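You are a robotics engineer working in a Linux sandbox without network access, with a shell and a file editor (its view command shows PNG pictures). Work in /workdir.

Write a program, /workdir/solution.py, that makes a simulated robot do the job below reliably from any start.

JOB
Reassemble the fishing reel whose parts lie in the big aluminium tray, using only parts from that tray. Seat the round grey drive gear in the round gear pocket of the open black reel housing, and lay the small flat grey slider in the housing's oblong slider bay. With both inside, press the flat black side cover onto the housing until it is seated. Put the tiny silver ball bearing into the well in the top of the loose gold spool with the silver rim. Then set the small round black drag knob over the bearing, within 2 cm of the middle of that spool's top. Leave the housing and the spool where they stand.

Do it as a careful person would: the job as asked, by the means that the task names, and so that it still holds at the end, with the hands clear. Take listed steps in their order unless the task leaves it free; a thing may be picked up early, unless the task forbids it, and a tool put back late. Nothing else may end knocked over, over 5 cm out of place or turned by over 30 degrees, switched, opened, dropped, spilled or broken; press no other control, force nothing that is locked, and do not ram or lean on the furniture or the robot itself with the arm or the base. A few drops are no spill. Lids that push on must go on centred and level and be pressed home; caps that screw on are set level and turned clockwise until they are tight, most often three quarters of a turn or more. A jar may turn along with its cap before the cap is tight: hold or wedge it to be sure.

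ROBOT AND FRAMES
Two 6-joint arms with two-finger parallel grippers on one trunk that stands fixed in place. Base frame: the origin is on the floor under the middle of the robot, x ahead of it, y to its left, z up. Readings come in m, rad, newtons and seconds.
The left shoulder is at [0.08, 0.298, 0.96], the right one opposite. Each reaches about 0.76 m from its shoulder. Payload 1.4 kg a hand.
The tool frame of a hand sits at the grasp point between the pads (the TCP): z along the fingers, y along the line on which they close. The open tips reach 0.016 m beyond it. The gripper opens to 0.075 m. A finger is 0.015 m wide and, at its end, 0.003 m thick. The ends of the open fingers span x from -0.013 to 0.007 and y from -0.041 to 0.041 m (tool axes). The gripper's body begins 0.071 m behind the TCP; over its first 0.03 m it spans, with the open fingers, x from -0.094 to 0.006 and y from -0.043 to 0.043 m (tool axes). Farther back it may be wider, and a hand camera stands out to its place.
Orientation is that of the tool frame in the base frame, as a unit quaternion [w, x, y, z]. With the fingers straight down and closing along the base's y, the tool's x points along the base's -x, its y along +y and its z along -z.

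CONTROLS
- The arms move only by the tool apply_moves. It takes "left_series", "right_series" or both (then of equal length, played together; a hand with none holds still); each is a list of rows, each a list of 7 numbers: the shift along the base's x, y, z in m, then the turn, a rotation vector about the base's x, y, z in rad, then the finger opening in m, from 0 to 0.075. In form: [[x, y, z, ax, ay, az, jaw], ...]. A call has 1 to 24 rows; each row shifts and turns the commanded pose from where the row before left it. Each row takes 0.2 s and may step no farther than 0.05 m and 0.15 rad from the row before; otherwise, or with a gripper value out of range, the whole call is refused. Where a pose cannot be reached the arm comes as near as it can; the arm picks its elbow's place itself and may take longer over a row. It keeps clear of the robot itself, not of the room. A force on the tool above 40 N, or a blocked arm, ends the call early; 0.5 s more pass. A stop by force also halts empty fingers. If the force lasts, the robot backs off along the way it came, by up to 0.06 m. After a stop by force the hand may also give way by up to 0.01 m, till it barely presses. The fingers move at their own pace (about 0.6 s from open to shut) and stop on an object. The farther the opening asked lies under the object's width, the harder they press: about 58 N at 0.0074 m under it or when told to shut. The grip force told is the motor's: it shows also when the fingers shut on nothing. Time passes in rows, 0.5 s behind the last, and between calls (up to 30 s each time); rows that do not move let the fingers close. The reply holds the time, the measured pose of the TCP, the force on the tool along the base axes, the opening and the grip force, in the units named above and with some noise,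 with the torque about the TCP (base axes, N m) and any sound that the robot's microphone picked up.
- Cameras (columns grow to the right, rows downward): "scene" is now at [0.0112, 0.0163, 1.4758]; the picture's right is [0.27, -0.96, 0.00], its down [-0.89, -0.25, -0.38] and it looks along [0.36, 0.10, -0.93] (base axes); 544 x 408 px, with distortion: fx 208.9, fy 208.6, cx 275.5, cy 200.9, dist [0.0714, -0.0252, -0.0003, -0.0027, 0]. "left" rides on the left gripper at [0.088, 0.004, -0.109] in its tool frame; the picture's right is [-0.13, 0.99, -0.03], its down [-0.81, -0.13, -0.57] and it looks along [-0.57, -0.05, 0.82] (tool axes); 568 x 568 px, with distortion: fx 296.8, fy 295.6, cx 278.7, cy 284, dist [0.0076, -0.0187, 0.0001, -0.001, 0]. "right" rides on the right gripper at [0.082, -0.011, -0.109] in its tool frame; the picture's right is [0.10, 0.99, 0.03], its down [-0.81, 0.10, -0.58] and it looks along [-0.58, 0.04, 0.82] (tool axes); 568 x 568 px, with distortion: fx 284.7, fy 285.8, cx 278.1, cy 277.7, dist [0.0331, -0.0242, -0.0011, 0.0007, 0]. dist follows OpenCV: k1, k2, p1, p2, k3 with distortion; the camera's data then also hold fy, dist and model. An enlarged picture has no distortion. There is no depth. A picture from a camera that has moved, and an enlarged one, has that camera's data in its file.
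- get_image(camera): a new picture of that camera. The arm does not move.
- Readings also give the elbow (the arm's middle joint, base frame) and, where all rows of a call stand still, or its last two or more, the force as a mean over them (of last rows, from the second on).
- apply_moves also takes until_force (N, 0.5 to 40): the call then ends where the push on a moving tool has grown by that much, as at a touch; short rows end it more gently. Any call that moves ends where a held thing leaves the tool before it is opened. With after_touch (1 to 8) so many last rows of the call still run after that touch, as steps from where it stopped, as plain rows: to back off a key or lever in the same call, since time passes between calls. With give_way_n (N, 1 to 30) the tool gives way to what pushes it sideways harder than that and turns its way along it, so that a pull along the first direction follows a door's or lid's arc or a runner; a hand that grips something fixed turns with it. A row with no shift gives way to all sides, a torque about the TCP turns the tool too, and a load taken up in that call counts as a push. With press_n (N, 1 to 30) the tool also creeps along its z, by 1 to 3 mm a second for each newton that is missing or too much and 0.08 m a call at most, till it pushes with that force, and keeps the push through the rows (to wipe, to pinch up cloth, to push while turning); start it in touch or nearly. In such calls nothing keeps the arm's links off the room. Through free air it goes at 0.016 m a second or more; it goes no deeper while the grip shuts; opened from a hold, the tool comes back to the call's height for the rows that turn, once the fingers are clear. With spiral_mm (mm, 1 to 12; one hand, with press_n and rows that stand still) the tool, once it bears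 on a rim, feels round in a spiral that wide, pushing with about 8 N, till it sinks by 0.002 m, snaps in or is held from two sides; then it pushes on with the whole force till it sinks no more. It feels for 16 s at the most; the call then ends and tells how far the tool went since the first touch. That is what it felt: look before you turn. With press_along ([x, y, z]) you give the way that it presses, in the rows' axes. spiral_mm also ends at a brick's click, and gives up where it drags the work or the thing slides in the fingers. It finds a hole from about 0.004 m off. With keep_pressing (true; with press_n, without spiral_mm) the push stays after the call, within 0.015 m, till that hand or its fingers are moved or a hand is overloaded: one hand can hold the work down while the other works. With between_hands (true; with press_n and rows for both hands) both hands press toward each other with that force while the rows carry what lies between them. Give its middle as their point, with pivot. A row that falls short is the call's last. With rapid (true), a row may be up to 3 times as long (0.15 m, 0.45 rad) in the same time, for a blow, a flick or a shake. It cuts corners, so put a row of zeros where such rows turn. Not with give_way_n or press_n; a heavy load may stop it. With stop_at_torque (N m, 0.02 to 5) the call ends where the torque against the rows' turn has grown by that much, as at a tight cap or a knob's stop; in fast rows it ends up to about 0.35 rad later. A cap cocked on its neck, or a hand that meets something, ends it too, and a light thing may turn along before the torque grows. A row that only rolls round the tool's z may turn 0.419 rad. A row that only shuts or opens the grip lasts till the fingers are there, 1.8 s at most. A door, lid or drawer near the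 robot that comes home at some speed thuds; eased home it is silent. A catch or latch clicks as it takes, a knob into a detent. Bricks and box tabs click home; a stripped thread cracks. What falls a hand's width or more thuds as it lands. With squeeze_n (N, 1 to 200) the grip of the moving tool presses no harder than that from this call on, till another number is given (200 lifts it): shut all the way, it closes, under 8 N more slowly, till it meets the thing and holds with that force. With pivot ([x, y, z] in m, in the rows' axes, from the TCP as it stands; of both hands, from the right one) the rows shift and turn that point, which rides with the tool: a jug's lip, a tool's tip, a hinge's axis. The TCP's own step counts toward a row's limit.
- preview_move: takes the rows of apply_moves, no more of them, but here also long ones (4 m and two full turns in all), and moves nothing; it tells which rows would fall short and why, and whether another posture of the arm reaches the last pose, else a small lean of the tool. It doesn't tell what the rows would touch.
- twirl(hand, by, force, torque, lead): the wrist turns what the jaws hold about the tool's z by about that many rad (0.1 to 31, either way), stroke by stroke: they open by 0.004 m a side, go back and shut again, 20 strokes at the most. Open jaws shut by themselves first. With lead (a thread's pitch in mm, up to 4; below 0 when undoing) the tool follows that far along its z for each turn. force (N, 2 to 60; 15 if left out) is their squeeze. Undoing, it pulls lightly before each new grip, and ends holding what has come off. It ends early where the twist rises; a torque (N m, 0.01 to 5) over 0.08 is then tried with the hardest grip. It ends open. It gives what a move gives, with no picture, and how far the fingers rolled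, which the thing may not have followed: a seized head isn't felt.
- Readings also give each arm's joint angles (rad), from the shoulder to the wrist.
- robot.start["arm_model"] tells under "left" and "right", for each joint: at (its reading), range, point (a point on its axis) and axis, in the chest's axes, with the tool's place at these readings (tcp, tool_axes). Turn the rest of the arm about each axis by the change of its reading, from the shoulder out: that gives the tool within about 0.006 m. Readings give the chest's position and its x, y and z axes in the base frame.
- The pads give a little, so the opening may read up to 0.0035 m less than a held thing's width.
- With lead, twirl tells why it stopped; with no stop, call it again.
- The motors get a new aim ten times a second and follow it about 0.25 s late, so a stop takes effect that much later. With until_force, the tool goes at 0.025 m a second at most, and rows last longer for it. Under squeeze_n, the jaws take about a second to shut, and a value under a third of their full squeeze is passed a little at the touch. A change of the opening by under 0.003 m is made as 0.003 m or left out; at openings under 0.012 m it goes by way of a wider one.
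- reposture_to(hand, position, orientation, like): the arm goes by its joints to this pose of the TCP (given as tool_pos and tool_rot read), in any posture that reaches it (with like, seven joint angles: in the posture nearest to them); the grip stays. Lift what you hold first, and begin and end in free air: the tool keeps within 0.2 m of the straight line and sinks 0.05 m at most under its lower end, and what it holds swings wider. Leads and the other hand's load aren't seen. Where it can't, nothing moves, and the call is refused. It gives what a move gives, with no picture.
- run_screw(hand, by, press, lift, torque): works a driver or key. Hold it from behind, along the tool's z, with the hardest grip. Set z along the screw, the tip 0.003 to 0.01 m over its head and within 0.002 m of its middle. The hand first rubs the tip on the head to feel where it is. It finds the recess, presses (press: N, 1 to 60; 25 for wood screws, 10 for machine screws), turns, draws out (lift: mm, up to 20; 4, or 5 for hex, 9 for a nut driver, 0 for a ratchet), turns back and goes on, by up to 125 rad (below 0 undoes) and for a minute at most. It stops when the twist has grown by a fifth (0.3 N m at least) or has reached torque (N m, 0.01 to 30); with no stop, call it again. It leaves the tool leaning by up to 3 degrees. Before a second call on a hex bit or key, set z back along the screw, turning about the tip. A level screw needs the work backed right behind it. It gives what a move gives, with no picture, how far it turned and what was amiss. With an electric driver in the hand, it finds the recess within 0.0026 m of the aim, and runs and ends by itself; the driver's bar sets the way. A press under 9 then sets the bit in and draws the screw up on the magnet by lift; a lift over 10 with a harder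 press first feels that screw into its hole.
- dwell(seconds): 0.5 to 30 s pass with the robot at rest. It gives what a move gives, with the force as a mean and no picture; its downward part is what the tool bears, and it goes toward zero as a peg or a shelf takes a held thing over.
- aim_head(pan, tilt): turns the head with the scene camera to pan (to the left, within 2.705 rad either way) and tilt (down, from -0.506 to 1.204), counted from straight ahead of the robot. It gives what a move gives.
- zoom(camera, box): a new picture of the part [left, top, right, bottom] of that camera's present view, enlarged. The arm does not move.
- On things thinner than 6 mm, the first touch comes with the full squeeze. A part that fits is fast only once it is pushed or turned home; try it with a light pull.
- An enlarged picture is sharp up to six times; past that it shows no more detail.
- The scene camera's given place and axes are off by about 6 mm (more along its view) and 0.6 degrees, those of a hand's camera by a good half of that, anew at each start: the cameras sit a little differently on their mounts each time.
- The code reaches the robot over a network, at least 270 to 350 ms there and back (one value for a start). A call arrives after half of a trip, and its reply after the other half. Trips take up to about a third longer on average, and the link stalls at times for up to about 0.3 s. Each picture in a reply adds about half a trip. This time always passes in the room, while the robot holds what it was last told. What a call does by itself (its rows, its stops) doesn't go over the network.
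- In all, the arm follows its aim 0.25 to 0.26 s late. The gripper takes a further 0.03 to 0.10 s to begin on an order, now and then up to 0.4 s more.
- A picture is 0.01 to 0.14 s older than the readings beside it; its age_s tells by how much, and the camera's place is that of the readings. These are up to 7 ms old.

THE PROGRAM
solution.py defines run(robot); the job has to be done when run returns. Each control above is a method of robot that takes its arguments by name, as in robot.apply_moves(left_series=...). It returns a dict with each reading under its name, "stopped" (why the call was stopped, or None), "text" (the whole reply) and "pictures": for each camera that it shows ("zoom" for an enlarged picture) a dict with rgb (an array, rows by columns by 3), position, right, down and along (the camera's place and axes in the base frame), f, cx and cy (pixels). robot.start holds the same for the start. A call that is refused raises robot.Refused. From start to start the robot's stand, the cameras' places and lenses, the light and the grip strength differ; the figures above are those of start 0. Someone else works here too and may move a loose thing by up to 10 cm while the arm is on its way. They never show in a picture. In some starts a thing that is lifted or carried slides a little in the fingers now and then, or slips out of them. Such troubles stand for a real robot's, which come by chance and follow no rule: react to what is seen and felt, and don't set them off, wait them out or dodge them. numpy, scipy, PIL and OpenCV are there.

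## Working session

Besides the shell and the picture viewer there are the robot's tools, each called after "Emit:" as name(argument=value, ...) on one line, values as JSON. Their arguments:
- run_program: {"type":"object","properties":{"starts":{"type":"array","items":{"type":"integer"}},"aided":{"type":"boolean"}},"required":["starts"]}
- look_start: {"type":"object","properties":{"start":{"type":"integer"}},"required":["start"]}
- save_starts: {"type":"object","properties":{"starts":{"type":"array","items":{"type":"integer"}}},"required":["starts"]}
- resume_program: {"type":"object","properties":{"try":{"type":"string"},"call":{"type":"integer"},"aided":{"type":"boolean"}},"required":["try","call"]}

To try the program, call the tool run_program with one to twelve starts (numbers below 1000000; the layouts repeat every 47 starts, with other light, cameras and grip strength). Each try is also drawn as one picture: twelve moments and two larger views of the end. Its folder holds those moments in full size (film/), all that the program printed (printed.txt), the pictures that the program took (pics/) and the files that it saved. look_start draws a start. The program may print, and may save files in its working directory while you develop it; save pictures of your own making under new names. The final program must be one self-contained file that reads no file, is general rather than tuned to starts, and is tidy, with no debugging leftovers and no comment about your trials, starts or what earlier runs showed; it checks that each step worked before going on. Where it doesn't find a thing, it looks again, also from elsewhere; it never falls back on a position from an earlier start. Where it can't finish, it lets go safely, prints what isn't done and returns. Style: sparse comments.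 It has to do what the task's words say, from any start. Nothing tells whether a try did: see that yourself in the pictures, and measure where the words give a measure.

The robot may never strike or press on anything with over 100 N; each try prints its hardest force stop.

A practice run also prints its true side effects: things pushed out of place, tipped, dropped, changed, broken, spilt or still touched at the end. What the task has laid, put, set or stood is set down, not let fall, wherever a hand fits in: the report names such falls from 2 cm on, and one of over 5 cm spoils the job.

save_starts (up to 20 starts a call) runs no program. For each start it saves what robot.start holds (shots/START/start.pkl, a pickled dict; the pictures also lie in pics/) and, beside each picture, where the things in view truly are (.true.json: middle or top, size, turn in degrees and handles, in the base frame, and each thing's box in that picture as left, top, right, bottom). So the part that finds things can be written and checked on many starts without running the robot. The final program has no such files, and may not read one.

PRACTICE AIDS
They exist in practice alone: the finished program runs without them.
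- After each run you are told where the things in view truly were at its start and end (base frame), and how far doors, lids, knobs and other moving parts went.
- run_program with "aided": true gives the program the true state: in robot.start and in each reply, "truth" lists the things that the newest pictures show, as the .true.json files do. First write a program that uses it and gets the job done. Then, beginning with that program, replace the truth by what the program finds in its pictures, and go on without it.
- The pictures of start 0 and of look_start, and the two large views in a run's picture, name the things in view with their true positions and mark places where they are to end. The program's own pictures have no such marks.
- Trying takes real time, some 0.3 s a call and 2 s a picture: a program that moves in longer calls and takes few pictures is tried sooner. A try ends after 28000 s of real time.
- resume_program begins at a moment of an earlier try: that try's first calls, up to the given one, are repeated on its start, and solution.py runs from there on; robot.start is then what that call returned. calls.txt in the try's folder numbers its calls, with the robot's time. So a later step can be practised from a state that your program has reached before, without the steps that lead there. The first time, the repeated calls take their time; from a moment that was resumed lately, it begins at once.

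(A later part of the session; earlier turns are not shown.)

View /workdir/m.png

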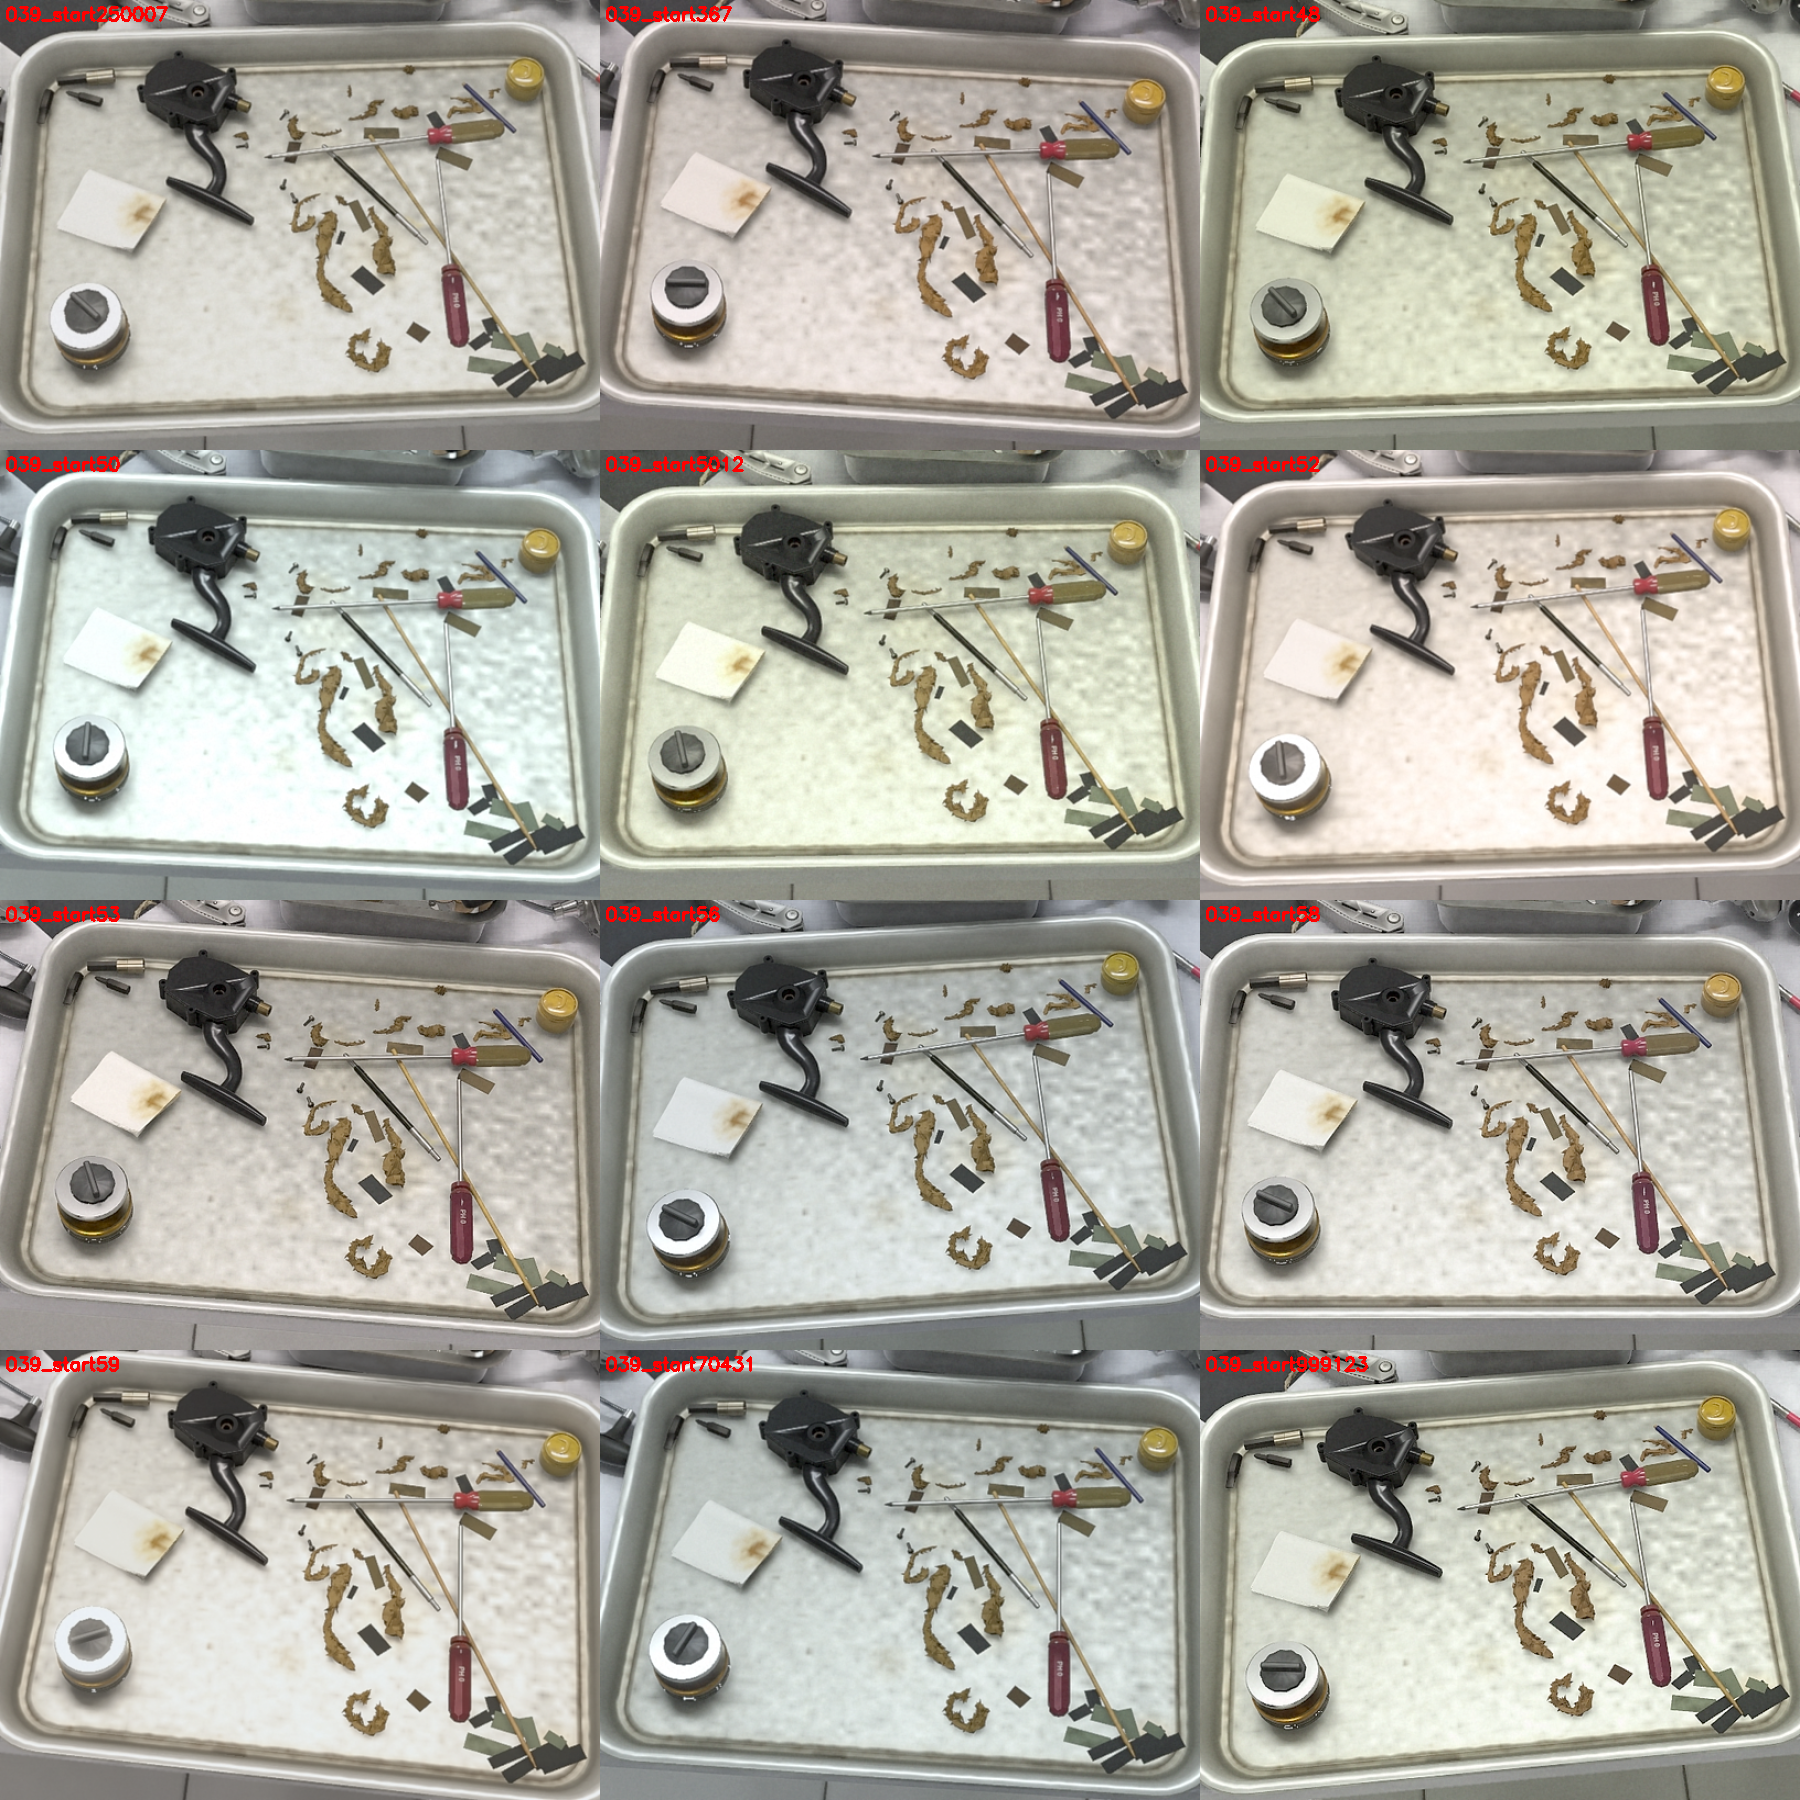

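View /workdir/m1.png

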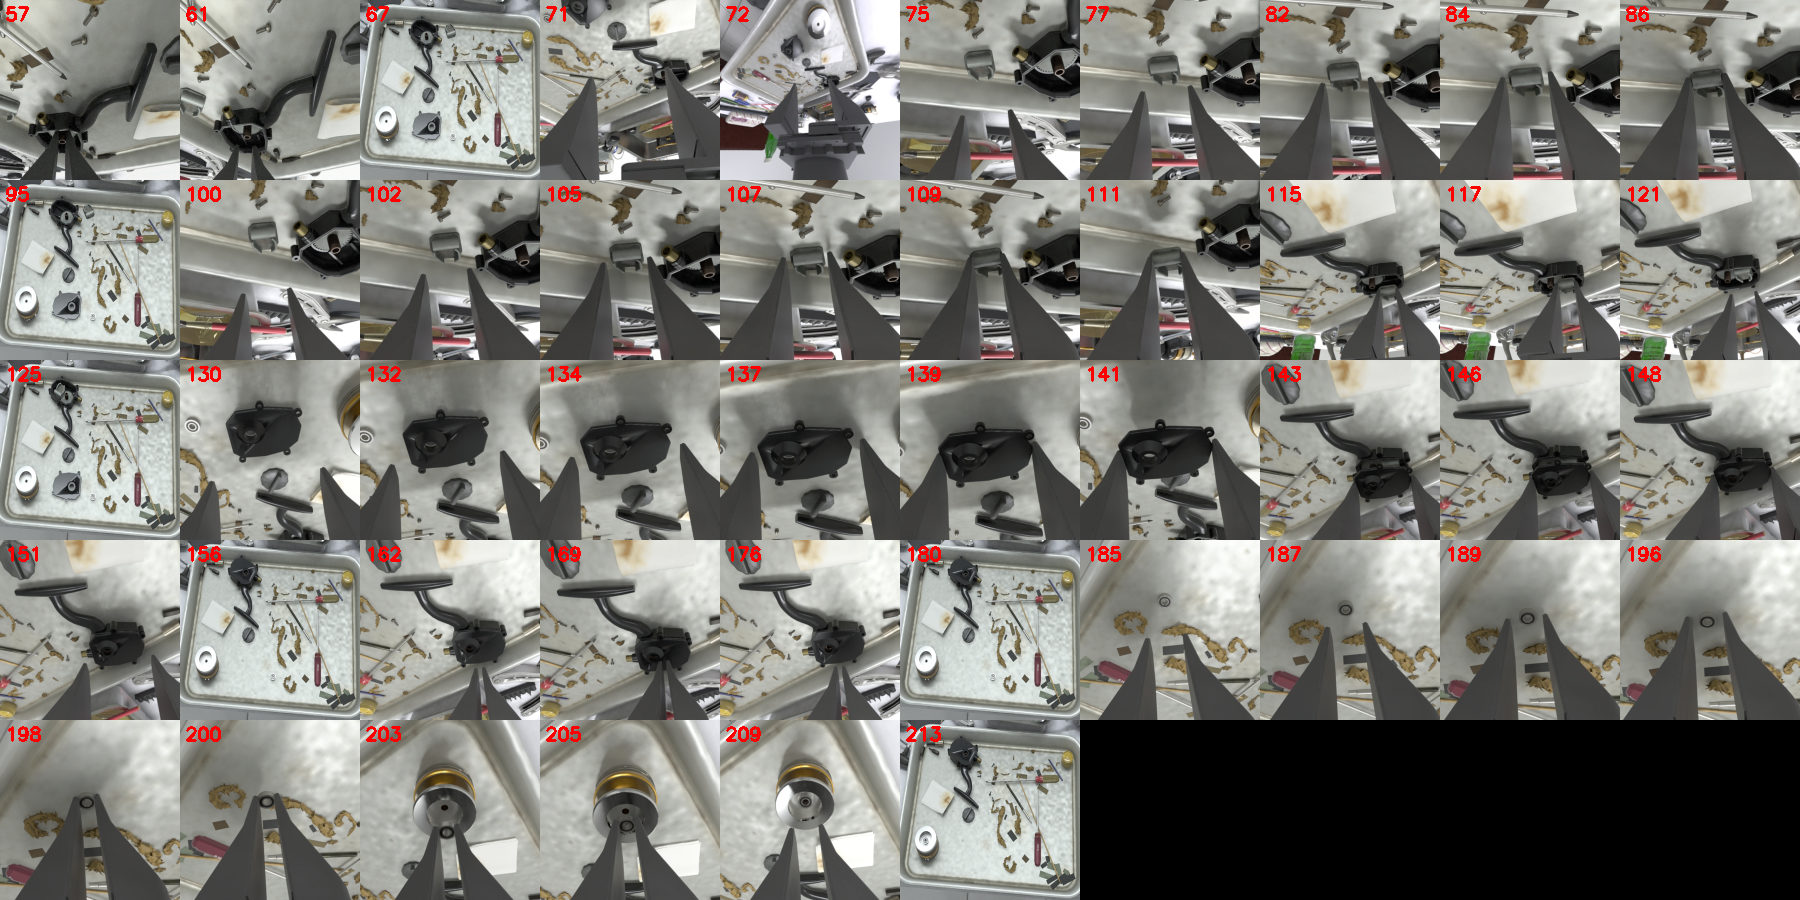

